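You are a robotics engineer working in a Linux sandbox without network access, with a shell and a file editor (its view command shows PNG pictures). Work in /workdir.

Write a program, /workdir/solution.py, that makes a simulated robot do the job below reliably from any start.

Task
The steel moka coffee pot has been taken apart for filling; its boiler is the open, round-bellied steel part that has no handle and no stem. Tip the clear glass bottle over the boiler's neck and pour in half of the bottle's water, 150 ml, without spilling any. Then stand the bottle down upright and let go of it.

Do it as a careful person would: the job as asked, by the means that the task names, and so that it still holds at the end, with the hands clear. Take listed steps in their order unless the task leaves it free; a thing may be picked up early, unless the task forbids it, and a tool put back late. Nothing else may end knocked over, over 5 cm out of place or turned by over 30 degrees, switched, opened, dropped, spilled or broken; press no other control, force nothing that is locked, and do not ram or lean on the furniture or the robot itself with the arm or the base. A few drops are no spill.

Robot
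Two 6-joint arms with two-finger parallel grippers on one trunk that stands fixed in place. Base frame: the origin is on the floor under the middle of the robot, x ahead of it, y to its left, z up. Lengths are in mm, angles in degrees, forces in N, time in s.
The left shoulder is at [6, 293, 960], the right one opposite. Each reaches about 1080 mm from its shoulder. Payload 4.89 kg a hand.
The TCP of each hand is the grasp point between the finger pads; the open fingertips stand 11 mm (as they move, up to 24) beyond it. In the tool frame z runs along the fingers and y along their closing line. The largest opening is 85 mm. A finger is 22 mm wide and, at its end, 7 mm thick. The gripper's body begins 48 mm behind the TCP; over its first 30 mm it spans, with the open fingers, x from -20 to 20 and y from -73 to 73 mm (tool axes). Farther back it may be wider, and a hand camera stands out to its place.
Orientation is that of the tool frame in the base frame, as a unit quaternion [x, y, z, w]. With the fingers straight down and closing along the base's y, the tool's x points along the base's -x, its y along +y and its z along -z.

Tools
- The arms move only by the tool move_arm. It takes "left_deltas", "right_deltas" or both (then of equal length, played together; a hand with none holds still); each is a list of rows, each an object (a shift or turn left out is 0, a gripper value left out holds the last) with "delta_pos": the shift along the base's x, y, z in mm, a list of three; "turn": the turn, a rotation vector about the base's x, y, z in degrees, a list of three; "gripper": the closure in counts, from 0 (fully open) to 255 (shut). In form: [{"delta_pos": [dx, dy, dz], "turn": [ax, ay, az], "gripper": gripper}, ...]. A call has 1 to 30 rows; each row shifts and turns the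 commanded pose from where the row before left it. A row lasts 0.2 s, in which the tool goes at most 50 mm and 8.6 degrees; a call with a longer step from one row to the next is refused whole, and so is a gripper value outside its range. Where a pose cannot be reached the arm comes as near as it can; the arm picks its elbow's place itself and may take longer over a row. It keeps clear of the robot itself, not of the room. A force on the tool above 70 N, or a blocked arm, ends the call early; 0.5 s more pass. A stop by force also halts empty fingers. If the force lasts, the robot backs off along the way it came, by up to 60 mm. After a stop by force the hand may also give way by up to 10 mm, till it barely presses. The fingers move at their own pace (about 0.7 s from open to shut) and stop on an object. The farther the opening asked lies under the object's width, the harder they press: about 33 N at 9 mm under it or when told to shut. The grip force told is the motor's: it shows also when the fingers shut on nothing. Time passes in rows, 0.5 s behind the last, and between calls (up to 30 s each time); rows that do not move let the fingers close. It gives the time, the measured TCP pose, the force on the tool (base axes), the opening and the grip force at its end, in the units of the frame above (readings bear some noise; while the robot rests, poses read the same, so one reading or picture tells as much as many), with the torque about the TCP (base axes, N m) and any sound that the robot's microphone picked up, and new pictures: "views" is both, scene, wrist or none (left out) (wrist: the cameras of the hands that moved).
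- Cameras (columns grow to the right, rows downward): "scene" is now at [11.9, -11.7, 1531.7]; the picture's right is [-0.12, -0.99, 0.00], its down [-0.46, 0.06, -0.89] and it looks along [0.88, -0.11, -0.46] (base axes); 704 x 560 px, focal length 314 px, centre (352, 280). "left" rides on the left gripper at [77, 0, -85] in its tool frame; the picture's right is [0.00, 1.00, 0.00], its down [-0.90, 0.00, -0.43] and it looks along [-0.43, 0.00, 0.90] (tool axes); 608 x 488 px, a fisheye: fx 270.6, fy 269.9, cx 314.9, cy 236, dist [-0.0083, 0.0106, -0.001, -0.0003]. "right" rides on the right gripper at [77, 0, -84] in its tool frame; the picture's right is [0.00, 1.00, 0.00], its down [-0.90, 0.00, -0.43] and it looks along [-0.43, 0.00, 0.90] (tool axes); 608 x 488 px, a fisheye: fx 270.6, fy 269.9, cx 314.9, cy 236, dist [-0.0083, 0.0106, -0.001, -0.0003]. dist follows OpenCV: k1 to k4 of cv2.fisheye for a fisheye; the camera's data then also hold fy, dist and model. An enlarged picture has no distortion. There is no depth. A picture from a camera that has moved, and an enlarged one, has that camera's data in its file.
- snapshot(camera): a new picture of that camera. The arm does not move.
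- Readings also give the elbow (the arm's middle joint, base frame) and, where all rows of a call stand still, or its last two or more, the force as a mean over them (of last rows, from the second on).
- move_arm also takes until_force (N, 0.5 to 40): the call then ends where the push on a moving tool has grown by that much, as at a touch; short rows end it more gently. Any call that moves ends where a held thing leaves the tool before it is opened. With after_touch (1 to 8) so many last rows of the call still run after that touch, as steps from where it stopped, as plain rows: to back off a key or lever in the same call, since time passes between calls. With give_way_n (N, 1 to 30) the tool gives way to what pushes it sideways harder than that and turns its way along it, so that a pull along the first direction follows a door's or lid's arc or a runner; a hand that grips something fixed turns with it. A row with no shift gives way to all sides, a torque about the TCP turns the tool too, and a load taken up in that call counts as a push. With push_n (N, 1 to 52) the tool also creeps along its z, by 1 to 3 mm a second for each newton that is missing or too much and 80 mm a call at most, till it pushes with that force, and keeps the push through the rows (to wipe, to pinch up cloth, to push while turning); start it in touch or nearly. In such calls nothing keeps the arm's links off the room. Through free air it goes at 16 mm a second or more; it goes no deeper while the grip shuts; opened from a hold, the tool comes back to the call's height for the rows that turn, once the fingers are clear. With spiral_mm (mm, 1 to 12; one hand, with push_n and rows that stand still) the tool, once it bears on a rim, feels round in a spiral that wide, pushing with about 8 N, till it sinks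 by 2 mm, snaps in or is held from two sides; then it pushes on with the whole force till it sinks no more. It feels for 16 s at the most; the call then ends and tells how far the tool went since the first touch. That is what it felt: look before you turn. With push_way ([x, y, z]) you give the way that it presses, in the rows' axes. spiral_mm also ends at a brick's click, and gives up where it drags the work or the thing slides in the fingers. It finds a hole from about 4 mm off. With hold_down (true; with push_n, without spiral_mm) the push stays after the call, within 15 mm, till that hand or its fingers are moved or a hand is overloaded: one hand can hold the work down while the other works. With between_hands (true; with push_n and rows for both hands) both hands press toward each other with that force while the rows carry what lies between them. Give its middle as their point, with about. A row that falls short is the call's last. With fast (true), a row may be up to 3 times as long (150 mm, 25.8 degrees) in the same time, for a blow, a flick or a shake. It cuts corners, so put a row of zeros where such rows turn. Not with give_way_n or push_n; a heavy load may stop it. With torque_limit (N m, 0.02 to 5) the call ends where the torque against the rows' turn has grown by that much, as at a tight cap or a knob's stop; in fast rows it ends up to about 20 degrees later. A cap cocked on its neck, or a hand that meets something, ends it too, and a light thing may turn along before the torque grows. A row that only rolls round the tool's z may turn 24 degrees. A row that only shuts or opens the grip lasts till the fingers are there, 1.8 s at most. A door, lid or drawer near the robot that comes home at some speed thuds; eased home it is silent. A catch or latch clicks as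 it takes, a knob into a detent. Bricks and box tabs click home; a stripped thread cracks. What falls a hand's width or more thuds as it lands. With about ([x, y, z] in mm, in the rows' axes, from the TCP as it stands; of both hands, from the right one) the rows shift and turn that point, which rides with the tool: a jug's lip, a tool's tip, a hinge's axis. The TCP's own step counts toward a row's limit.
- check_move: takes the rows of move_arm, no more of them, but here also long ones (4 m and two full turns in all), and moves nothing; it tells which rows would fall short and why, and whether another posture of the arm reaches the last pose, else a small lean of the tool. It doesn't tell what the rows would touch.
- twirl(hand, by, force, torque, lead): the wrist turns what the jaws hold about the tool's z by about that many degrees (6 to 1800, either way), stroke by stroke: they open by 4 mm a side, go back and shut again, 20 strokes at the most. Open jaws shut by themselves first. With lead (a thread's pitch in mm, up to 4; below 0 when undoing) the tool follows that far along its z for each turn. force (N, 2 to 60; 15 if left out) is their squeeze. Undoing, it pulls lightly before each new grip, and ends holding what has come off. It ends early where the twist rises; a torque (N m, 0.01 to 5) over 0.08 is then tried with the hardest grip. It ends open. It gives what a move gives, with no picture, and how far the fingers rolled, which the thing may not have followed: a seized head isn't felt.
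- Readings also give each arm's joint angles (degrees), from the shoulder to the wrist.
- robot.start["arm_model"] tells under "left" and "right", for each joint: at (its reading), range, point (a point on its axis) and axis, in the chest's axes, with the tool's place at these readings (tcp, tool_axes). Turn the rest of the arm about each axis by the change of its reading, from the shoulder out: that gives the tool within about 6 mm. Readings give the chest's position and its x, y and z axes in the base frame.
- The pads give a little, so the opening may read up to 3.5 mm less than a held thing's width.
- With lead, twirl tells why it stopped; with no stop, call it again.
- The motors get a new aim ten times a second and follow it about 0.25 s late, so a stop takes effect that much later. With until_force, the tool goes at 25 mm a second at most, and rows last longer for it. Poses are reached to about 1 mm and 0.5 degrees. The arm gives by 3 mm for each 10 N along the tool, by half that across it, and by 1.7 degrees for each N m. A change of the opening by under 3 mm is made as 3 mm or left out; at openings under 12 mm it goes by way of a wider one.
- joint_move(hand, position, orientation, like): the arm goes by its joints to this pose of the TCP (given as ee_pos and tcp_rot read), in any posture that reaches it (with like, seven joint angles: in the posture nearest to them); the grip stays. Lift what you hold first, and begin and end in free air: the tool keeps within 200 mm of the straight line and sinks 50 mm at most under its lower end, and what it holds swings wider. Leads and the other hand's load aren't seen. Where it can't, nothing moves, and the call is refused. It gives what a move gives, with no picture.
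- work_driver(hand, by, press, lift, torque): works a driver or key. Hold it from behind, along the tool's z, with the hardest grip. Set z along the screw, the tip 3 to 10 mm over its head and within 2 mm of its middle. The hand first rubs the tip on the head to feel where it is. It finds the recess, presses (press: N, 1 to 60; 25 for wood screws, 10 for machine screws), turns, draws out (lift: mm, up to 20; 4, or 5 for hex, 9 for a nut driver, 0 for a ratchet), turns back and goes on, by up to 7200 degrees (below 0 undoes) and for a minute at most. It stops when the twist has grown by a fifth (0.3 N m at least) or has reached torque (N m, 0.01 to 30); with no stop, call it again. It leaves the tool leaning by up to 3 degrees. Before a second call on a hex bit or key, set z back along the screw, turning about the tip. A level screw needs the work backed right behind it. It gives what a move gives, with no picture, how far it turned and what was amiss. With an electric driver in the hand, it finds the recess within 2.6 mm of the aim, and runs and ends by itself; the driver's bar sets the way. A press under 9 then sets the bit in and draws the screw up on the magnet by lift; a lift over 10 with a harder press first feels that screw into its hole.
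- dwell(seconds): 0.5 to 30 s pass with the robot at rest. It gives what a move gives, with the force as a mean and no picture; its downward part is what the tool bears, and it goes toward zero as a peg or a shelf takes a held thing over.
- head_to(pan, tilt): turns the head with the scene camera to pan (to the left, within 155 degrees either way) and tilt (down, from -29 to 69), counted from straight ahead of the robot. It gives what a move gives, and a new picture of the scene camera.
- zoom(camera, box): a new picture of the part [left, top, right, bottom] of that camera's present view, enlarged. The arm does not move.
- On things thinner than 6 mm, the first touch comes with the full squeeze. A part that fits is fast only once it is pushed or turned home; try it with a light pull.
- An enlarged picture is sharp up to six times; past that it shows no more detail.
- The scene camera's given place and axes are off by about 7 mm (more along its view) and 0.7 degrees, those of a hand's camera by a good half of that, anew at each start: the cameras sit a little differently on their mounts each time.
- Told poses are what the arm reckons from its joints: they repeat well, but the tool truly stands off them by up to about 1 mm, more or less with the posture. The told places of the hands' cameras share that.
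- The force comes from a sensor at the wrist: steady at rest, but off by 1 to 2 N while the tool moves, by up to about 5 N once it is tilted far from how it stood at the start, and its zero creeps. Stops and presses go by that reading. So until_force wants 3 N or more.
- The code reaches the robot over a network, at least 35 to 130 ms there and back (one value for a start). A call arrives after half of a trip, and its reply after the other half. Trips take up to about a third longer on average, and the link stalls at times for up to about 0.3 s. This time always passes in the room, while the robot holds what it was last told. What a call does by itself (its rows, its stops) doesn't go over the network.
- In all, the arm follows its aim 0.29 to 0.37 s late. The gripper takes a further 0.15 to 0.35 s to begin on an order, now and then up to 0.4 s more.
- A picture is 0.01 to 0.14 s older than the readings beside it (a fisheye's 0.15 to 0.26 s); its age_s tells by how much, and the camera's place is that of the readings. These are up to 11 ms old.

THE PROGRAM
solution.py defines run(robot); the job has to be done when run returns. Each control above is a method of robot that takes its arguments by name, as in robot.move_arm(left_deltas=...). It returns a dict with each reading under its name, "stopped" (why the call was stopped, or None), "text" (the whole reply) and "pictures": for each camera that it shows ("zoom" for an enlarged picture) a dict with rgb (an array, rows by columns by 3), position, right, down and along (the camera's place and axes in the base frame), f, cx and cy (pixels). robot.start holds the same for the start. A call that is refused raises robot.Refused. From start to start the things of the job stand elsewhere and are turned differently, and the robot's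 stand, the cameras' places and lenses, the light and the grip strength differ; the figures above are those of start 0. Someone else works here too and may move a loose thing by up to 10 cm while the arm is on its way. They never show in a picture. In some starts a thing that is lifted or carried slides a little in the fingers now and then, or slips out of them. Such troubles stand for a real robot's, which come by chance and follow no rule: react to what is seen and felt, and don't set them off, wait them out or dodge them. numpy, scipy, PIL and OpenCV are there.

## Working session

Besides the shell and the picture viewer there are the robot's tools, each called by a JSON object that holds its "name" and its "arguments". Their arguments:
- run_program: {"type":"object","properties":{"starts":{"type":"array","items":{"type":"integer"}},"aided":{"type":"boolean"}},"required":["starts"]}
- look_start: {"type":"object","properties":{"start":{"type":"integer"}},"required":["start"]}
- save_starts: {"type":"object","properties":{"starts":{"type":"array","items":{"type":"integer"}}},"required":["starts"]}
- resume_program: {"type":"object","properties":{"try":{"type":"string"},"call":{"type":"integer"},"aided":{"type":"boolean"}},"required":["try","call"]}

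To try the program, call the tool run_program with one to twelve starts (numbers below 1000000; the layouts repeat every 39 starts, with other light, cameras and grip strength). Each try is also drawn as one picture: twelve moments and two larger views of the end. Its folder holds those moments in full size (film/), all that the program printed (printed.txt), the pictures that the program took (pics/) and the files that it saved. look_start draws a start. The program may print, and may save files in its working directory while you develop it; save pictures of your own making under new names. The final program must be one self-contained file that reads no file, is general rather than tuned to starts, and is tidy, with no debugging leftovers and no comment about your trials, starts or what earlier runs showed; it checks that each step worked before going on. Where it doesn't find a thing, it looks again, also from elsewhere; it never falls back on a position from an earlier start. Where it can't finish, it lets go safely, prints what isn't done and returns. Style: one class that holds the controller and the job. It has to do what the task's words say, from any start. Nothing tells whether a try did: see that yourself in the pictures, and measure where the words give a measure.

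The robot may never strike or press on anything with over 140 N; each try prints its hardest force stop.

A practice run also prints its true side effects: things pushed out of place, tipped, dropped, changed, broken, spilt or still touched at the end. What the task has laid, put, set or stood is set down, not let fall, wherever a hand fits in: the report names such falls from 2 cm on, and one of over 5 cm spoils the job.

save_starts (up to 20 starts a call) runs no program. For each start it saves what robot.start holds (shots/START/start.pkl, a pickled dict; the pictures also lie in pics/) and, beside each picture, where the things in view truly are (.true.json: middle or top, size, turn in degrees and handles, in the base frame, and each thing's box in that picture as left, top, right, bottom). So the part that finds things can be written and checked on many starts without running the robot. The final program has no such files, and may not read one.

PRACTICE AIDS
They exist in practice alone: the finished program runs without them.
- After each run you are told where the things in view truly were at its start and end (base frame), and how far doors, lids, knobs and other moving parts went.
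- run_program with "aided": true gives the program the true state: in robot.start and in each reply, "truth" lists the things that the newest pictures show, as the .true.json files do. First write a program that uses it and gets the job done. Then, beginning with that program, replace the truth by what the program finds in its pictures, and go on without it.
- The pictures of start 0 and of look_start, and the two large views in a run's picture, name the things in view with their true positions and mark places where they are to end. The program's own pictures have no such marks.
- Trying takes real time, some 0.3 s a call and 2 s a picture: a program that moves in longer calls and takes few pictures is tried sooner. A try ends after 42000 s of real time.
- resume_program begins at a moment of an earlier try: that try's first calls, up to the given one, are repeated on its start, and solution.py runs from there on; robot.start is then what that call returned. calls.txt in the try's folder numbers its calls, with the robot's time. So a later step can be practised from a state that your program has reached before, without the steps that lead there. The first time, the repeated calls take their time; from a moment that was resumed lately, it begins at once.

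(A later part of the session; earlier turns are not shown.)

```bash
cd /workdir && cat solution.py
```

```text
"""Pours 150 ml of water from the glass bottle into the moka pot's boiler.

The left hand does the job, held level with its camera on top, so that the tool's x points
up, its y to the right and its z ahead. Things are found by fitting their outlines to the
edges in that camera's pictures. Lengths are in mm, angles in degrees, volumes in ml.
"""

import itertools

import cv2
import numpy as np
from scipy.spatial.transform import Rotation

UP = np.array([0.0, 0.0, 1.0])

# The job
DOSE = 150.0
DOSE_TOLERANCE = 13.0
ROUNDS = 14

# The things; a thing's place is the middle of its foot
BOTTLE_HEIGHT = 162.0
BOTTLE_PROFILE = ([0.0, 118.0, BOTTLE_HEIGHT], [40.1, 40.1, 30.0])  # heights, outer radii
BOTTLE_WALL = 2.7
BOTTLE_FLOOR = 4.5
BORE = BOTTLE_PROFILE[1][0] - BOTTLE_WALL
LIP = np.array([0.0, -29.0, 0.0])  # from the middle of the mouth, in tool axes
BOILER_HEIGHT = 88.0
BOILER_NECK = (40.0, 43.5)  # inner and outer radius
KEY_OFFSETS = (0, 40, 80, 140, 180, 220, 260)  # the hob's keys, from the left one
WORKTOP = np.array([850.0, 0.0, 894.0])  # middle of the area that is searched
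WORKTOP_SPAN = (240.0, 480.0, 0.0)
MOVED_SPAN = (120.0, 120.0, 3.0)  # how far from its last place a thing is searched for

# The hand
ARM_FOOT = np.array([60.0, 420.0])  # the upright axis that the arm swings about
LEVEL_POSTURE = [14, -8, 0, 110, 10, -85, 0]
FINGER_TOP = (9.5, (44.0, 49.5), (-26.1, 7.9))  # x, y span and z span of an open finger's bright face
GRIP_CLOSURE = 66  # gives the full squeeze, but does not shut on a bottle that has slipped out
GRIP_HEIGHT = 73.0
GRIP_MOUTH = np.array([BOTTLE_HEIGHT - GRIP_HEIGHT, 0.0, 2.0])  # the mouth in the tool frame
CARRY_HEIGHT = 40.0
KEY_CLEARANCE = 58.0  # from the bottle's axis to the row of keys
HAND_CLEARANCE = 138.0  # from the hand's axis to the boiler's axis
LOOKOUTS = (([540, 80, 1150], -18, 22), ([550, 50, 1100], -32, 14), ([520, 200, 1170], -8, 24))
STAND_OFFS = ((220, 70), (150, 35), (75, 0))  # how far behind and above the grip the hand stops to look
WIDE_BOX, NEAR_BOX, GRIP_BOX = [110, 90, 520, 330], [160, 70, 470, 390], [150, 25, 480, 450]

# The pour. A weak stream clings to the glass and a strong one overshoots the neck, so the
# bottle is tipped briskly to an even flow, and briskly back.
ROW_TIME = 0.2
ROW_TURN = 8.3  # the briskest tipping, in degrees a row
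AIM_TILT = 56.0
FLOW = 52.0  # ml/s
LIP_SHORT = 3.0  # of the neck's middle
LIP_ABOVE = ([56, 64, 72, 80, 88, 95], [61, 52, 41, 30, 19, 13])  # tilts, heights over the rim
OUTFLOW = 0.667  # ml/s for each square mm of the water's head over the lip


# Geometry

def level_hand(yaw, pitch=0.0):
    """The tool's orientation with the camera on top, headed to yaw and dipped by pitch."""
    ahead = Rotation.from_matrix([[0, 0, 1], [0, -1, 0], [1, 0, 0]])
    return Rotation.from_euler("ZY", [yaw, pitch], degrees=True) * ahead


def bearing(place):
    """The yaw at which the arm points straight at a place."""
    x, y = place[:2] - ARM_FOOT
    return np.degrees(np.arctan2(y, x))


def project(view, points):
    """Pixel positions of points in a pinhole or fisheye view."""
    x, y, z = np.moveaxis((points - view["position"]) @ view["axes"].T, -1, 0)
    if view.get("model") == "fisheye":
        radius = np.hypot(x, y) + 1e-9
        angle = np.arctan2(radius, z)
        scale = angle * np.polyval([*view["dist"][::-1], 1.0], angle ** 2) / radius
    else:
        scale = 1.0 / np.maximum(z, 1.0)
    return np.stack([view["cx"] + view["f"] * scale * x,
                     view["cy"] + view.get("fy", view["f"]) * scale * y], -1)


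def facing(view, feet, axes):
    """For round things: foot, axis, the ways to the camera and to the right, and the camera's range and height."""
    feet = np.atleast_2d(feet)[:, None]
    axes = np.atleast_2d(axes)[:, None]
    sight = view["position"] - feet
    height = (sight * axes).sum(-1, keepdims=True)
    front = sight - height * axes
    distance = np.linalg.norm(front, axis=-1, keepdims=True) + 1e-9
    front = front / distance
    return feet, axes, front, np.cross(axes, front), distance, height


def arc(frame, height, radius, first, last, count):
    """Points and tangents of an arc round the axis; 0 degrees faces the camera, 90 is its right."""
    feet, axes, front, right = frame[:4]
    angle = np.radians(np.linspace(first, last, count))[:, None]
    cos, sin = np.cos(angle), np.sin(angle)
    return feet + height * axes + radius * (cos * front + sin * right), cos * right - sin * front


def flank(frame, side, low, high, inset=0.0):
    """Points and tangents of the bottle's left (-1) or right (1) outline between two heights."""
    feet, axes, front, right, distance, eye = frame
    height = np.linspace(low, high, 24)[:, None]
    radius = np.interp(height, *BOTTLE_PROFILE) - inset
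    slope = (radius[-1] - radius[0]) / (high - low)
    cos = np.clip((radius - slope * (height - eye)) / distance, -1.0, 1.0)
    outward = cos * front + side * np.sqrt(1.0 - cos ** 2) * right
    return feet + height * axes + radius * outward, side * (axes + slope * outward)


# Vision

def sample(image, pixels):
    """The image's values at rows of pixel positions; zero outside it."""
    return cv2.remap(image, pixels.astype(np.float32), None, cv2.INTER_LINEAR)


def by_likeness(view):
    """The view (tool frame) redrawn the brighter, the more it looks like the bottle between the fingers."""
    image = cv2.GaussianBlur(view["image"], (0, 0), 0.7)
    patch = lattice(np.array([40.0, 0.0, GRIP_MOUTH[2]]), (20, 20, 0), (4, 4, 1))
    change = image - np.median(sample(image, project(view, patch[None]))[0], 0)
    change = 2.0 * change - change.mean(-1, keepdims=True)  # a change of colour counts double
    return {**view, "image": -np.sqrt((change ** 2).mean(-1, keepdims=True)).repeat(3, -1)}


def edge_meter(view, blur):
    """A function that gives each colour's rise in brightness across curves, from their right to their left."""
    image = cv2.GaussianBlur(view["image"], (0, 0), blur)
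    by_column = cv2.Sobel(image, -1, 1, 0, scale=0.31 * blur)
    by_row = cv2.Sobel(image, -1, 0, 1, scale=0.31 * blur)

    def across(curve):
        points, tangents = curve
        pixels = project(view, points)
        way = project(view, points + 0.5 * tangents) - pixels
        way /= np.linalg.norm(way, axis=-1, keepdims=True) + 1e-9
        return sample(by_column, pixels) * way[..., 1:] - sample(by_row, pixels) * way[..., :1]

    return across


def support(rises, soft, sign=0, run=6):
    """How well curves lie on an edge, at most 1. With a sign, that side has to be the brighter."""
    rises = rises.reshape(len(rises), -1, run, 3).mean(2)
    step = sign * rises.mean(-1) if sign else np.sqrt((rises ** 2).mean(-1))
    return (step / (np.abs(step) + soft)).mean(-1)


def lattice(middle, span, step):
    """All points within span of the middle, step apart."""
    counts = np.round(np.divide(span, step)).astype(int)
    return middle + step * np.array(list(itertools.product(*(range(-n, n + 1) for n in counts))))


def fit(view, score, middle, span, step, blur):
    """The best values and their mark: a coarse search, then a climb from each of its best hits."""
    step = np.array(step, float)
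    guesses = lattice(middle, span, step)
    meters = [edge_meter(view, b) for b in (blur, 0.6 * blur + 0.2, 0.9)]
    marks = np.concatenate([score(view, meters[0], part)
                            for part in np.array_split(guesses, len(guesses) // 2000 + 1)])
    around = lattice(0.0, step, step)
    hits = []
    for _ in range(5):
        values = guesses[marks.argmax()]
        marks[(np.abs(guesses - values) <= 2.5 * step).all(1)] = -np.inf
        for meter, share in zip(meters + meters[-1:], (0.7, 0.4, 0.2, 0.1)):
            for _ in range(5):
                trials = values + share * around
                results = score(view, meter, trials)
                values = trials[results.argmax()]
        hits.append((values, results.max()))
    return max(hits, key=lambda hit: hit[1])


def fingers_score(view, across, shifts):
    """Marks shifts of the camera by the bright top faces of the open fingers (tool frame)."""
    x, (inner, outer), (rear, tip) = FINGER_TOP
    marks = []
    for side in (-1, 1):
        corners = np.array([[x, side * y, z] for y, z in
                            ((inner, rear), (outer, rear), (outer, tip), (inner, tip))])
        # The first and last edges border on the dark finger, the others on any background.
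        for edge, (sign, count) in enumerate(((side, 6), (0, 12), (0, 6), (side, 12))):
            start, way = corners[edge], corners[(edge + 1) % 4] - corners[edge]
            points = start + np.linspace(0.15, 0.85, count)[:, None] * way - shifts[:, None]
            marks.append(count * support(across((points, way / np.linalg.norm(way))), 0.3, sign))
    return sum(marks) / 72


def standing_score(view, across, feet):
    """Marks places for the upright bottle by its flanks, shoulders, mouth and the water's bright foot."""
    frame = facing(view, feet, UP)
    marks = [support(across(flank(frame, side, low, high)), 0.15)
             for side in (-1, 1) for low, high in ((10, 62), (64, 116), (120, 160))]
    marks.append(support(across(arc(frame, BOTTLE_HEIGHT, 29.5, -80, 80, 24)), 0.15))
    marks += 2 * [support(across(arc(frame, 3.2, 34.8, -60, 60, 24)), 0.15, sign=1)]
    return np.sqrt(np.maximum(marks, 0.0)).mean(0) ** 2


def held_score(view, across, grips):
    """Marks grips, each the mouth's place in the tool frame and the bottle's lean about the closing line."""
    lean = np.radians(grips[:, 3])
    axes = np.stack([np.cos(lean), 0 * lean, np.sin(lean)], -1)
    frame = facing(view, grips[:, :3] - BOTTLE_HEIGHT * axes, axes)
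    walls = sum(weight * support(across(flank(frame, side, low, high, inset)), 0.08, sign=1)
                for side in (-1, 1) for low, high in ((84, 117), (120, 160))
                for weight, inset in ((2, 0.0), (1, BOTTLE_WALL))) / 3
    mouth = (2 * support(across(arc(frame, BOTTLE_HEIGHT, 29.8, -70, 70, 48)), 0.08, sign=-1)
             + support(across(arc(frame, BOTTLE_HEIGHT, 28.5, 100, 260, 24)), 0.08, sign=1, run=4))
    off_pads = grips[:, 2] - grips[:, 0] * np.tan(lean) - GRIP_MOUTH[2]
    return (walls + mouth) / 7 - 0.008 * np.abs(off_pads) - 0.002 * np.abs(grips[:, 3])


def neck_score(view, across, feet):
    """Marks places for the boiler by its bright rim round a dark opening."""
    frame = facing(view, feet, UP)
    inner, outer = BOILER_NECK
    return np.mean([support(across(arc(frame, BOILER_HEIGHT, radius, first, first + 170, 24)), 0.3, sign, run=3)
                    for radius, first, sign in ((inner, -85, -1), (inner, 95, -1), (outer, 95, 1))], 0)


def boiler_score(view, across, feet):
    """Marks places for the boiler by its neck and by the shine of its belly, which a ring on the hob lacks."""
    frame = facing(view, feet, UP)
    grey = view["image"].mean(-1)
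    belly = sample(grey, project(view, arc(frame, 76.0, 47.0, -60, 60, 12)[0])).mean(-1)
    opening = sample(grey, project(view, arc(frame, BOILER_HEIGHT, 26.0, 0, 330, 12)[0])).mean(-1)
    return 0.75 * neck_score(view, across, feet) + 0.25 * np.tanh(belly - opening)


def water_in(view, foot):
    """The water in the standing bottle, or None. Its surface is greener than the glass and darker than its side."""
    levels = np.arange(10.0, 112.0, 0.25)
    frame = facing(view, foot + levels[:, None] * UP, UP)
    across = edge_meter(view, 1.0)
    near = -across(arc(frame, 0.0, BORE, -70, 70, 48)).mean((1, 2))
    far = across(arc(frame, 0.0, BORE, 75, 285, 72)).mean(1) @ [-1, 1, 0]
    best = (far + 0.1 * near).argmax()
    return np.pi * BORE ** 2 * (levels[best] - BOTTLE_FLOOR) / 1000 if far[best] > 0.010 else None


def key_row(view, height):
    """The x of the hob's row of keys, or None. The keys show as bright dots in a plan of the worktop."""
    xs = WORKTOP[0] + np.arange(-WORKTOP_SPAN[0], WORKTOP_SPAN[0], 2.0)
    ys = WORKTOP[1] + np.arange(-WORKTOP_SPAN[1], WORKTOP_SPAN[1], 2.0)
    x, y = np.meshgrid(xs, ys, indexing="ij")
    plan = sample(view["image"].mean(-1), project(view, np.stack([x, y, 0 * x + height], -1)))
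    plan = cv2.GaussianBlur(plan, (0, 0), 1.5)
    circle = cv2.circle(np.zeros((15, 15), np.uint8), (7, 7), 7, 1)
    dots = np.tanh(np.maximum(plan - cv2.dilate(plan, circle), 0.0) / 0.15)
    marks = np.mean([np.roll(dots, offset // 2, 1) for offset in KEY_OFFSETS], 0).max(1)
    return xs[marks.argmax()] if marks.max() > 0.45 else None


# Water

def water_at(tilt, heads):
    """The water in the tipped bottle when its surface stands so high over the lip."""
    heights = np.arange(BOTTLE_FLOOR, BOTTLE_HEIGHT)
    radii = np.interp(heights, *BOTTLE_PROFILE) - BOTTLE_WALL
    tilt = np.radians(tilt)
    depths = ((BOTTLE_HEIGHT - heights) * np.cos(tilt) + np.expand_dims(heads, -1)) / np.sin(tilt)
    cos = np.clip((radii[-1] - depths) / radii, -1.0, 1.0)
    return (radii ** 2 * (np.arccos(cos) - cos * np.sqrt(1.0 - cos ** 2))).sum(-1) / 1000


def water_left(water, tilts):
    """What stays in the bottle when it runs through these tilts, one a row. The lip acts as a weir."""
    heads = np.arange(30.0)
    for tilt in np.interp(np.arange(0, len(tilts) - 1, 0.1), range(len(tilts)), tilts):
        water -= 0.1 * ROW_TIME * OUTFLOW * np.interp(water, water_at(tilt, heads), heads) ** 2
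    return water


def stroke_for(water, rest):
    """The tilts, one a row, that pour the water down to the rest in an even stream with a brisk start and end."""
    tilts = np.arange(100.0, AIM_TILT, -1.0)
    levels = np.linspace(water, rest, max(round((water - rest) / FLOW / ROW_TIME), 2))
    even = np.interp(levels, [water_at(tilt, np.sqrt(FLOW / OUTFLOW)) for tilt in tilts], tilts)

    def stroke(flowing):
        rise, fall = (np.arange(tilt - ROW_TURN, AIM_TILT, -ROW_TURN) for tilt in flowing[[0, -1]])
        return [AIM_TILT, *rise[::-1], *flowing, *fall, AIM_TILT]

    trims = np.linspace(3.0, -6.0, 7)
    return stroke(even + np.interp(rest, [water_left(water, stroke(even + trim)) for trim in trims], trims))


class Pourer:
    """The controller of the left arm, and the job."""

    def __init__(self, robot):
        self.robot = robot
        self.readings = robot.start
        self.camera_shift, self.camera_mark = np.zeros(3), 0.0
        self.bottle = self.boiler = self.keys_x = None
        self.mouth = GRIP_MOUTH
        self.holding = False
        self.first_water = self.water = None

    # Moving

    def call(self, control, **arguments):
        """Runs a control that moves or waits; False if it was stopped."""
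        self.readings = getattr(self.robot, control)(**arguments)
        return not self.readings["stopped"]

    def pose(self):
        return np.array(self.readings["left_ee_pos"]), Rotation.from_quat(self.readings["left_tcp_rot"])

    def follow(self, poses, **options):
        """Moves through the poses, one a row; False if stopped. A hand that has lost the bottle stays put."""
        if self.holding and not self.grips():
            return False
        poses = [self.pose(), *poses]
        rows = [{"delta_pos": (end - start).tolist(), "turn": (after * before.inv()).as_rotvec(degrees=True).tolist()}
                for (start, before), (end, after) in zip(poses, poses[1:])]
        return all(self.call("move_arm", left_deltas=rows[i:i + 30], **options) for i in range(0, len(rows), 30))

    def go(self, position, rotation, step=15.0, turn=4.5, **options):
        """Moves straight to a pose, by at most step and turn a row; False if stopped or fallen short."""
        start, before = self.pose()
        way, swing = position - start, (rotation * before.inv()).as_rotvec()
        rows = int(max(np.linalg.norm(way) / step, np.degrees(np.linalg.norm(swing)) / turn)) + 1
        shares = np.arange(1, rows + 1) / rows
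        if not self.follow([(start + s * way, Rotation.from_rotvec(s * swing) * before) for s in shares], **options):
            return False
        end, after = self.pose()
        return np.linalg.norm(end - position) < 5.0 and np.degrees((after * rotation.inv()).magnitude()) < 2.5

    def go_back(self, back, up):
        position, rotation = self.pose()
        return self.go(position - rotation.apply([0, 0, back]) + up * UP, rotation)

    def set_fingers(self, closure):
        self.call("move_arm", left_deltas=[{"gripper": closure}])

    def grips(self):
        """Whether the fingers stand about as far apart as the bottle is wide."""
        return 71.0 < self.readings["left_grip_width"] < 83.0

    # Seeing

    def look(self, box=None):
        """A picture of the hand's camera, enlarged if a box is given, with its camera in the tool frame."""
        reply = self.robot.zoom(camera="left", box=box) if box else self.robot.snapshot(camera="left")
        picture = reply["pictures"]["zoom" if box else "left"]
        position, rotation = self.pose()
        axes = rotation.inv().apply(np.array([picture["right"], picture["down"], picture["along"]]))
        place = rotation.inv().apply(np.array(picture["position"]) - position)
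        return {**picture, "position": place, "axes": axes, "image": np.log(picture["rgb"].astype(np.float32) + 25.0)}

    def from_tool(self, view):
        """The view with its camera's true place on the hand."""
        return {**view, "position": view["position"] + self.camera_shift}

    def from_base(self, view):
        """The view with its camera's true place in the base frame."""
        position, rotation = self.pose()
        return {**view, "position": position + rotation.apply(view["position"] + self.camera_shift),
                "axes": rotation.apply(view["axes"])}

    def look_past_fingers(self, box):
        """A view in the base frame. The open fingers in it tell how the camera sits on its mount."""
        view = self.look(box)
        shift, mark = fit(view, fingers_score, np.zeros(3), (12, 9, 15), (1.5, 1.5, 1.5), 2.5)
        if mark > max(self.camera_mark - 0.05, 0.4):
            self.camera_shift, self.camera_mark = shift, mark
        return self.from_base(view)

    def sight_bottle(self, view, middle, span, step, least):
        """Looks for the standing bottle, which has to show its water as well."""
        foot, _ = fit(view, standing_score, middle, span, (step, step, 4.0), 1.8)
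        foot, mark = fit(view, standing_score, foot, (6.0, 6.0, 6.0), (1.2, 1.2, 1.2), 1.2)
        water = water_in(view, foot)
        if mark < least or water is None:
            return False
        self.bottle, self.water = foot, water
        return True

    def sight_boiler(self, view, score, middle, span, step):
        foot, mark = fit(view, score, middle, span, (step, step, 3.0), 1.8)
        if mark < 0.42:
            return False
        self.boiler = foot
        return True

    def sight_grip(self):
        """Measures where the bottle lies in the hand; True if that is still about where it was taken."""
        (x, _, z, lean), mark = fit(by_likeness(self.from_tool(self.look(GRIP_BOX))), held_score,
                                    np.array([70.0, 0.0, 2.0, 0.0]), (27, 0.8, 16, 9), (1.5, 0.8, 2.0, 3.0), 2.0)
        if mark > 0.27:
            self.mouth = np.array([x, 0.0, z])
            if abs(x - GRIP_MOUTH[0]) < 9.0 and abs(z - GRIP_MOUTH[2]) < 11.0 and abs(lean) < 6.0:
                return True
        self.call("dwell", seconds=0.5)  # a new reading of the fingers tells whether it is still held
        return False

    # Planning

    def boiler_gap(self, place, yaw):
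        """How far a level hand at this place and yaw passes from the boiler's axis."""
        _, right, ahead = level_hand(yaw).inv().apply(self.boiler - place)
        return np.hypot(right, max(ahead, 0.0))

    def heading(self, place):
        """The hand's orientation for taking or leaving the bottle at a place, swung clear of the boiler."""
        yaws = bearing(place) + np.arange(2.0, 27.0, 4.0)
        return level_hand(max(yaws, key=lambda yaw: min(self.boiler_gap(place, yaw), HAND_CLEARANCE)))

    def resting_place(self):
        """The place nearest to where the bottle stood that is clear of the keys and the boiler."""
        place = np.array([max(self.bottle[0], self.keys_x + KEY_CLEARANCE), *self.bottle[1:]])
        while self.boiler_gap(place, bearing(place) + 2.0) < HAND_CLEARANCE:
            place[1] -= 5.0
        return place

    def under_bottle(self):
        """The place on the hob under the held, upright bottle, and the gap between them."""
        position, rotation = self.pose()
        x, y, z = position + rotation.apply(self.mouth)
        return np.array([x, y, self.bottle[2]]), z - BOTTLE_HEIGHT - self.bottle[2]

    def carrying(self, place, rotation, height=CARRY_HEIGHT):
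        """The pose that holds the upright bottle so high over a place."""
        return place + (height + BOTTLE_HEIGHT) * UP - rotation.apply(self.mouth), rotation

    def beside_boiler(self):
        """The pose from which the tipping starts: the boiler is ahead on the left, in plain view."""
        rotation = level_hand(bearing(self.boiler) - 8.0)
        return self.carrying(self.boiler + rotation.apply([0.0, 140.0, -50.0]), rotation)

    def over_neck(self, tilt):
        """The pose that holds the bottle tipped to the left by tilt, with its lip over the boiler's neck."""
        upright = self.beside_boiler()[1]
        rotation = upright * Rotation.from_euler("z", -tilt, degrees=True)
        # A bottle that has slid down brings the lower finger nearer to the rim.
        finger_room = max(GRIP_MOUTH[0] - self.mouth[0], 0.0) * np.interp(tilt, [64, 80], [1.0, 0.0])
        above = BOILER_HEIGHT + np.interp(tilt, *LIP_ABOVE) + finger_room
        lip = self.boiler + upright.apply([above, LIP_SHORT, 0.0])
        return lip - rotation.apply(self.mouth + LIP), rotation

    # The steps

    def level_the_hand(self):
        for position in ([520, 130, 1150], [500, 220, 1190], [460, 300, 1220]):
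            try:
                if self.call("joint_move", hand="left", position=position, like=LEVEL_POSTURE,
                             orientation=level_hand(-15, 15).as_quat().tolist()):
                    return
            except self.robot.Refused:
                continue
        raise RuntimeError("the hand could not be turned level")

    def survey(self):
        """Finds the bottle, the boiler and the hob's keys, from one lookout after another."""
        bottle = boiler = False
        for position, yaw, pitch in LOOKOUTS:
            self.go(np.array(position), level_hand(yaw, pitch), step=35.0, turn=7.0)
            view = self.look_past_fingers(WIDE_BOX)
            bottle = bottle or self.sight_bottle(view, WORKTOP, WORKTOP_SPAN, 6.0, least=0.61)
            boiler = boiler or self.sight_boiler(view, boiler_score, WORKTOP, WORKTOP_SPAN, 6.0)
            self.keys_x = self.keys_x or key_row(view, WORKTOP[2] + 4.0)
            if bottle and boiler and self.keys_x:
                return
        missing = "upright bottle" if not bottle else "boiler" if not boiler else "hob"
        raise RuntimeError(f"no {missing} was found")

    def close_in(self, back, up):
        """Goes to a stand-off from the bottle and looks, till the bottle is seen where the hand aims."""
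        for _ in range(4):
            aim, rotation = self.bottle, self.heading(self.bottle)
            if not self.go(aim + rotation.apply([GRIP_HEIGHT + up, 0.0, -back]), rotation, step=25.0):
                return False
            if not self.sight_bottle(self.look_past_fingers(NEAR_BOX), aim, MOVED_SPAN, 3.0, least=0.52):
                return False
            if np.linalg.norm(self.bottle - aim) < 0.07 * back:
                return True
        return False

    def pick_up(self):
        """Takes the bottle round its body and lifts it; False, with an empty hand, if it wasn't there."""
        for back, up in STAND_OFFS:
            if not self.close_in(back, up):
                return False
            if up:  # the boiler may have been moved into the way; its neck shows only from above
                self.sight_boiler(self.from_base(self.look()), boiler_score, self.boiler, MOVED_SPAN, 4.0)
        self.first_water = self.first_water or self.water
        self.mouth, rotation = GRIP_MOUTH, self.pose()[1]
        grip, _ = self.carrying(self.bottle, rotation, 0.0)
        lined_up = self.go(grip - rotation.apply([0.0, 0.0, 60.0]), rotation)
        if lined_up and self.go(grip, rotation, step=10.0) and self.sight_grip():
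            self.set_fingers(GRIP_CLOSURE)
            self.holding = self.grips()
        if not self.holding:
            self.let_go()
            return False
        self.go(*self.carrying(self.bottle, rotation), step=8.0)
        return True

    def aim(self, pose, score, span):
        """Goes to a pose by the boiler and checks grip and boiler, till both are as the pose took them to be."""
        for _ in range(3):
            if not (self.go(*pose()) and self.grips() and self.sight_grip()):
                return False
            if not self.sight_boiler(self.from_base(self.look()), score, self.boiler, span, 3.0):
                return False
            if np.linalg.norm(pose()[0] - self.pose()[0]) < 12.0:
                return True
        return False

    def pour(self):
        """Carries the bottle to the boiler and pours what is missing, unless grip or aim is in doubt."""
        tilts = stroke_for(self.water, self.first_water - DOSE)
        if (self.grips() and self.sight_grip()
                and self.aim(self.beside_boiler, boiler_score, MOVED_SPAN)
                and self.aim(lambda: self.over_neck(AIM_TILT), neck_score, (15.0, 15.0, 3.0))
                and self.go(*self.over_neck(AIM_TILT))):
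            if not self.follow([self.over_neck(tilt) for tilt in tilts[1:]]):
                self.go(*self.over_neck(AIM_TILT), turn=ROW_TURN)

    def put_down(self):
        """Rights the bottle, stands it clear of the keys and lets go once the hob bears it; False if it was lost."""
        self.sight_grip()
        if self.pose()[1].apply([1, 0, 0])[2] < 0.98:
            self.go(*self.beside_boiler())
            self.sight_grip()
        place = self.resting_place()
        for spot, rotation in ((self.under_bottle()[0], self.pose()[1]), (place, self.heading(place))):
            if self.under_bottle()[1] > 4.0:  # a bottle that has slid down onto the hob stays there
                self.go(*self.carrying(spot, rotation))
                self.sight_grip()
        self.bottle, rotation = self.under_bottle()[0], self.pose()[1]
        for _ in range(4):
            self.go(*self.carrying(self.bottle, rotation, -8.0), step=3.0, until_force=3.5)
            if self.under_bottle()[1] < 8.0:
                break
        kept = self.grips()
        self.let_go()
        return kept

    def let_go(self):
        self.set_fingers(0)
        self.holding = False
        self.go_back(STAND_OFFS[-1][0] - GRIP_MOUTH[2], 0.0)

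    def poured(self):
        return self.first_water - self.water if self.first_water else 0.0

    def poured_enough(self):
        return self.poured() > DOSE - DOSE_TOLERANCE

    def do_job(self):
        self.level_the_hand()
        self.survey()
        for _ in range(ROUNDS):
            if self.pick_up():
                self.pour()
                if self.put_down() and self.close_in(*STAND_OFFS[-1]) and self.poured_enough():
                    return
            self.go_back(60.0, 70.0)
            self.survey()
            if self.poured_enough():
                return
        raise RuntimeError("the bottle could not be held over the boiler")

    def run(self):
        try:
            self.do_job()
        except (RuntimeError, self.robot.Refused) as trouble:
            print(f"Not done: {trouble}. At the last look, {self.poured():.0f} of {DOSE:.0f} ml had left the bottle.")
            if self.holding:
                self.put_down()
        else:
            verdict = "Done" if self.poured() < DOSE + DOSE_TOLERANCE else "Not done, too much"
            print(f"{verdict}: poured {self.poured():.0f} of {self.first_water:.0f} ml; the bottle stands upright.")
        self.go_back(60.0, 70.0)


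def run(robot):
    Pourer(robot).run()
```

View /workdir/runs/020_start6013/film.png

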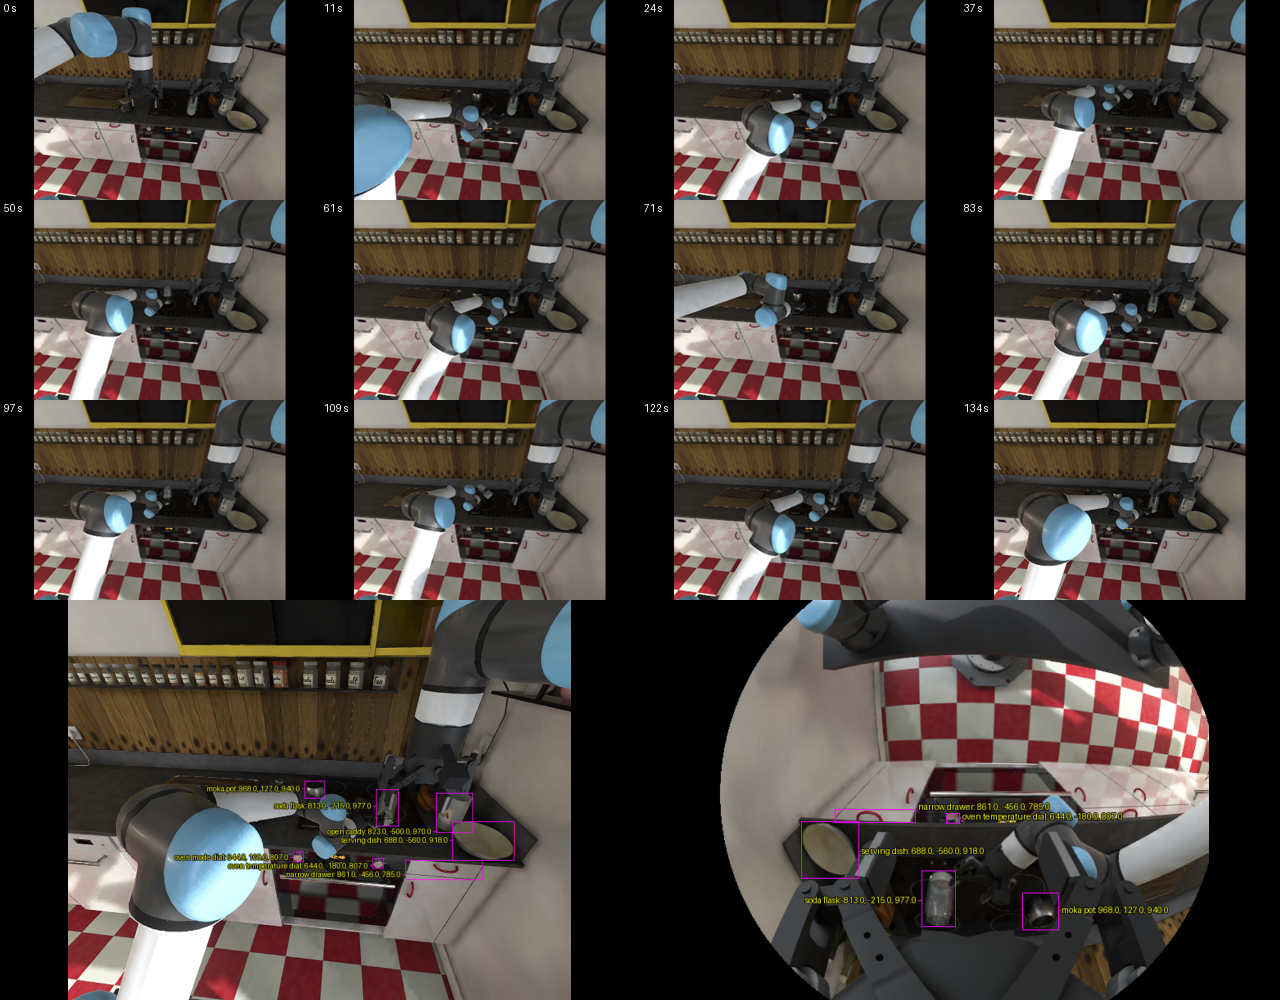

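View /workdir/runs/020_start11144/film.png

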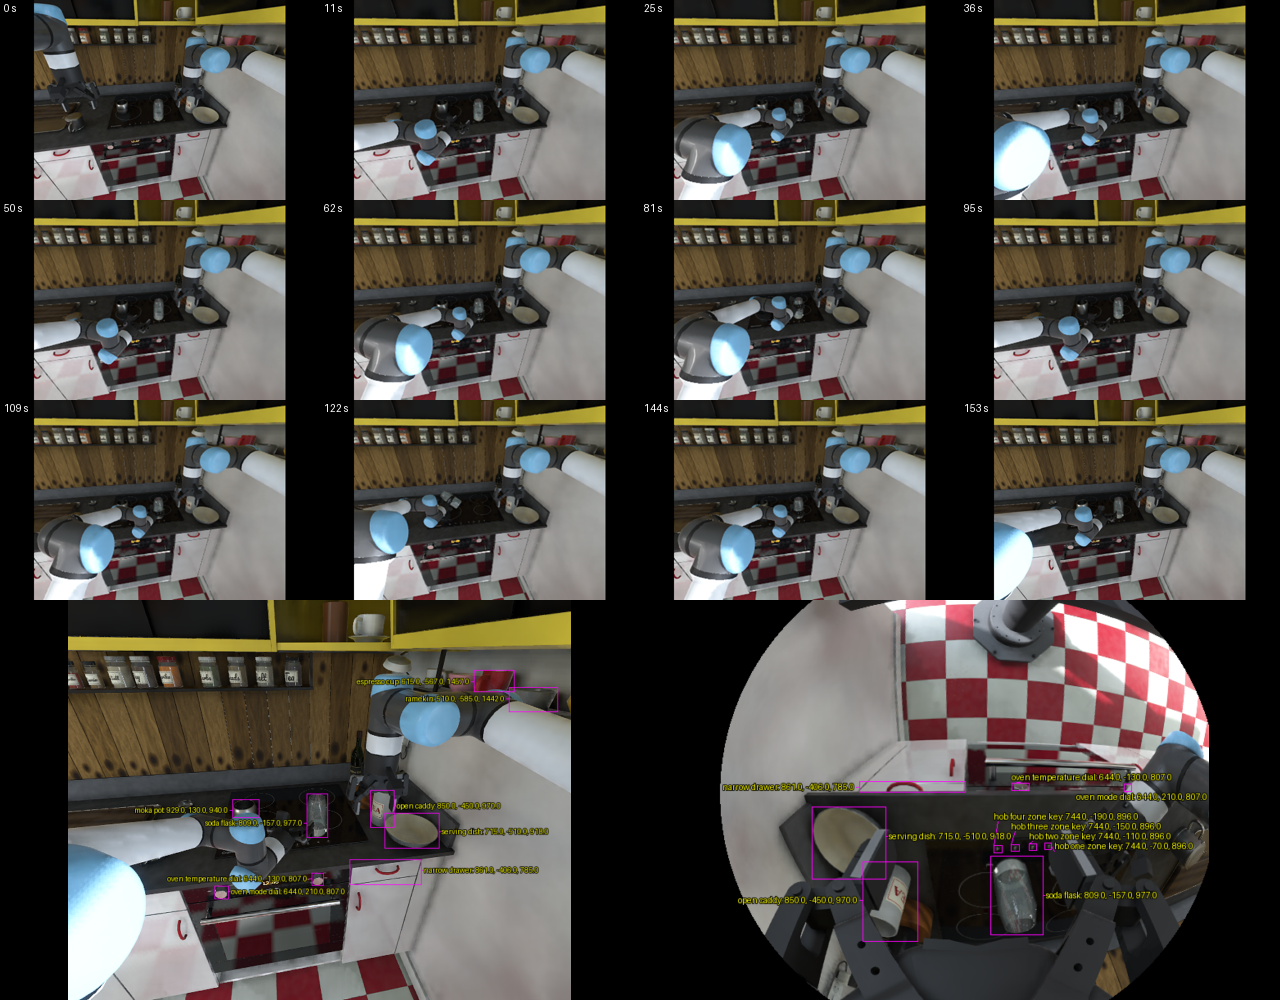

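```bash
cd /workdir && ls runs/020_start6013/pics | tr '\n' ' '; echo; ls runs/020_start11144/pics | tr '\n' ' '; echo; for d in runs/020_start*; do echo -n "$d: "; wc -l < $d/calls.txt | tr '\n' ' '; grep -c dwell $d/calls.txt | tr '\n' ' '; cat $d/printed.txt; done
```

```text
000_left.json 000_left.png 000_right.json 000_right.png 000_scene.json 000_scene.png 004_zoom.json 004_zoom.png 006_zoom.json 006_zoom.png 007_left.json 007_left.png 010_zoom.json 010_zoom.png 011_left.json 011_left.png 014_zoom.json 014_zoom.png 017_zoom.json 017_zoom.png 021_zoom.json 021_zoom.png 024_zoom.json 024_zoom.png 025_left.json 025_left.png 028_zoom.json 028_zoom.png 030_zoom.json 030_zoom.png 034_zoom.json 034_zoom.png 037_zoom.json 037_zoom.png 041_zoom.json 041_zoom.png 049_zoom.json 049_zoom.png 052_zoom.json 052_zoom.png 056_zoom.json 056_zoom.png 058_zoom.json 058_zoom.png 059_left.json 059_left.png 062_zoom.json 062_zoom.png 063_left.json 063_left.png 066_zoom.json 066_zoom.png 069_zoom.json 069_zoom.png 073_zoom.json 073_zoom.png 076_zoom.json 076_zoom.png 077_left.json 077_left.png 080_zoom.json 080_zoom.png 081_left.json 081_left.png 085_zoom.json 085_zoom.png 087_zoom.json 087_zoom.png 090_zoom.json 090_zoom.png 092_zoom.json 092_zoom.png 100_zoom.json 100_zoom.png 102_zoom.json 102_zoom.png 
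000_left.json 000_left.png 000_right.json 000_right.png 000_scene.json 000_scene.png 004_zoom.json 004_zoom.png 006_zoom.json 006_zoom.png 007_left.json 007_left.png 010_zoom.json 010_zoom.png 011_left.json 011_left.png 014_zoom.json 014_zoom.png 017_zoom.json 017_zoom.png 021_zoom.json 021_zoom.png 023_zoom.json 023_zoom.png 031_zoom.json 031_zoom.png 035_zoom.json 035_zoom.png 037_zoom.json 037_zoom.png 038_left.json 038_left.png 041_zoom.json 041_zoom.png 042_left.json 042_left.png 045_zoom.json 045_zoom.png 048_zoom.json 048_zoom.png 052_zoom.json 052_zoom.png 054_zoom.json 054_zoom.png 058_zoom.json 058_zoom.png 061_zoom.json 061_zoom.png 072_zoom.json 072_zoom.png 076_zoom.json 076_zoom.png 079_zoom.json 079_zoom.png 080_left.json 080_left.png 082_zoom.json 082_zoom.png 083_left.json 083_left.png 086_zoom.json 086_zoom.png 089_zoom.json 089_zoom.png 093_zoom.json 093_zoom.png 096_zoom.json 096_zoom.png 097_left.json 097_left.png 099_zoom.json 099_zoom.png 100_left.json 100_left.png 104_zoom.json 104_zoom.png 107_zoom.json 107_zoom.png 109_zoom.json 109_zoom.png 111_zoom.json 111_zoom.png 117_zoom.json 117_zoom.png 119_zoom.json 119_zoom.png 
runs/020_start1001: 38 0 Done: poured 151 of 302 ml; the bottle stands upright.
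runs/020_start10089: 40 0 Done: poured 153 of 304 ml; the bottle stands upright.
runs/020_start11144: 99 6 Done: poured 149 of 302 ml; the bottle stands upright.
runs/020_start12233: 38 0 Done: poured 156 of 302 ml; the bottle stands upright.
runs/020_start2002: 38 0 Done: poured 152 of 301 ml; the bottle stands upright.
runs/020_start3003: 38 0 Done: poured 147 of 301 ml; the bottle stands upright.
runs/020_start4005: 44 4 Done: poured 145 of 302 ml; the bottle stands upright.
runs/020_start5008: 38 0 Done: poured 154 of 302 ml; the bottle stands upright.
runs/020_start6013: 82 6 Done: poured 153 of 303 ml; the bottle stands upright.
runs/020_start7021: 38 0 Done: poured 146 of 302 ml; the bottle stands upright.
runs/020_start8034: 38 0 Done: poured 152 of 301 ml; the bottle stands upright.
runs/020_start9055: 40 0 Done: poured 147 of 304 ml; the bottle stands upright.
```

```bash
cd /workdir && cat > /tmp/sheet.py <<'E'
import sys, cv2, numpy as np
def sheet(d, names, out):
    tiles=[]
    for n in names:
        im=cv2.imread(f"{d}/pics/{n}_zoom.png")
        im=cv2.resize(im,(310,400),interpolation=cv2.INTER_AREA)
        im=(255*(im/255.0)**0.7).astype(np.uint8)
        cv2.putText(im,n,(5,22),0,0.7,(0,255,255),2)
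        tiles.append(im)
    while len(tiles)%5: tiles.append(np.zeros_like(tiles[0]))
    cv2.imwrite(out,np.vstack([np.hstack(tiles[i:i+5]) for i in range(0,len(tiles),5)]))
sheet("runs/020_start6013","017 021 024 028 030 034 037 041 049 069 073 080 085 090 092".split(),"dev/sheet_6013.png")
sheet("runs/020_start11144","017 021 023 031 048 052 054 058 061 072 089 093 099 104 111".split(),"dev/sheet_11144.png")
E
python3 /tmp/sheet.py; cat runs/020_start6013/pics/021_zoom.json
```

```text
{"position": [712.6, -147.0, 1083.8], "right": [-0.627, -0.779, 0.0023], "down": [-0.3321, 0.2645, -0.9054], "along": [0.7047, -0.5685, -0.4245], "f": 249.6, "cx": 303.6, "cy": 300.2, "age_s": 0.246}
```

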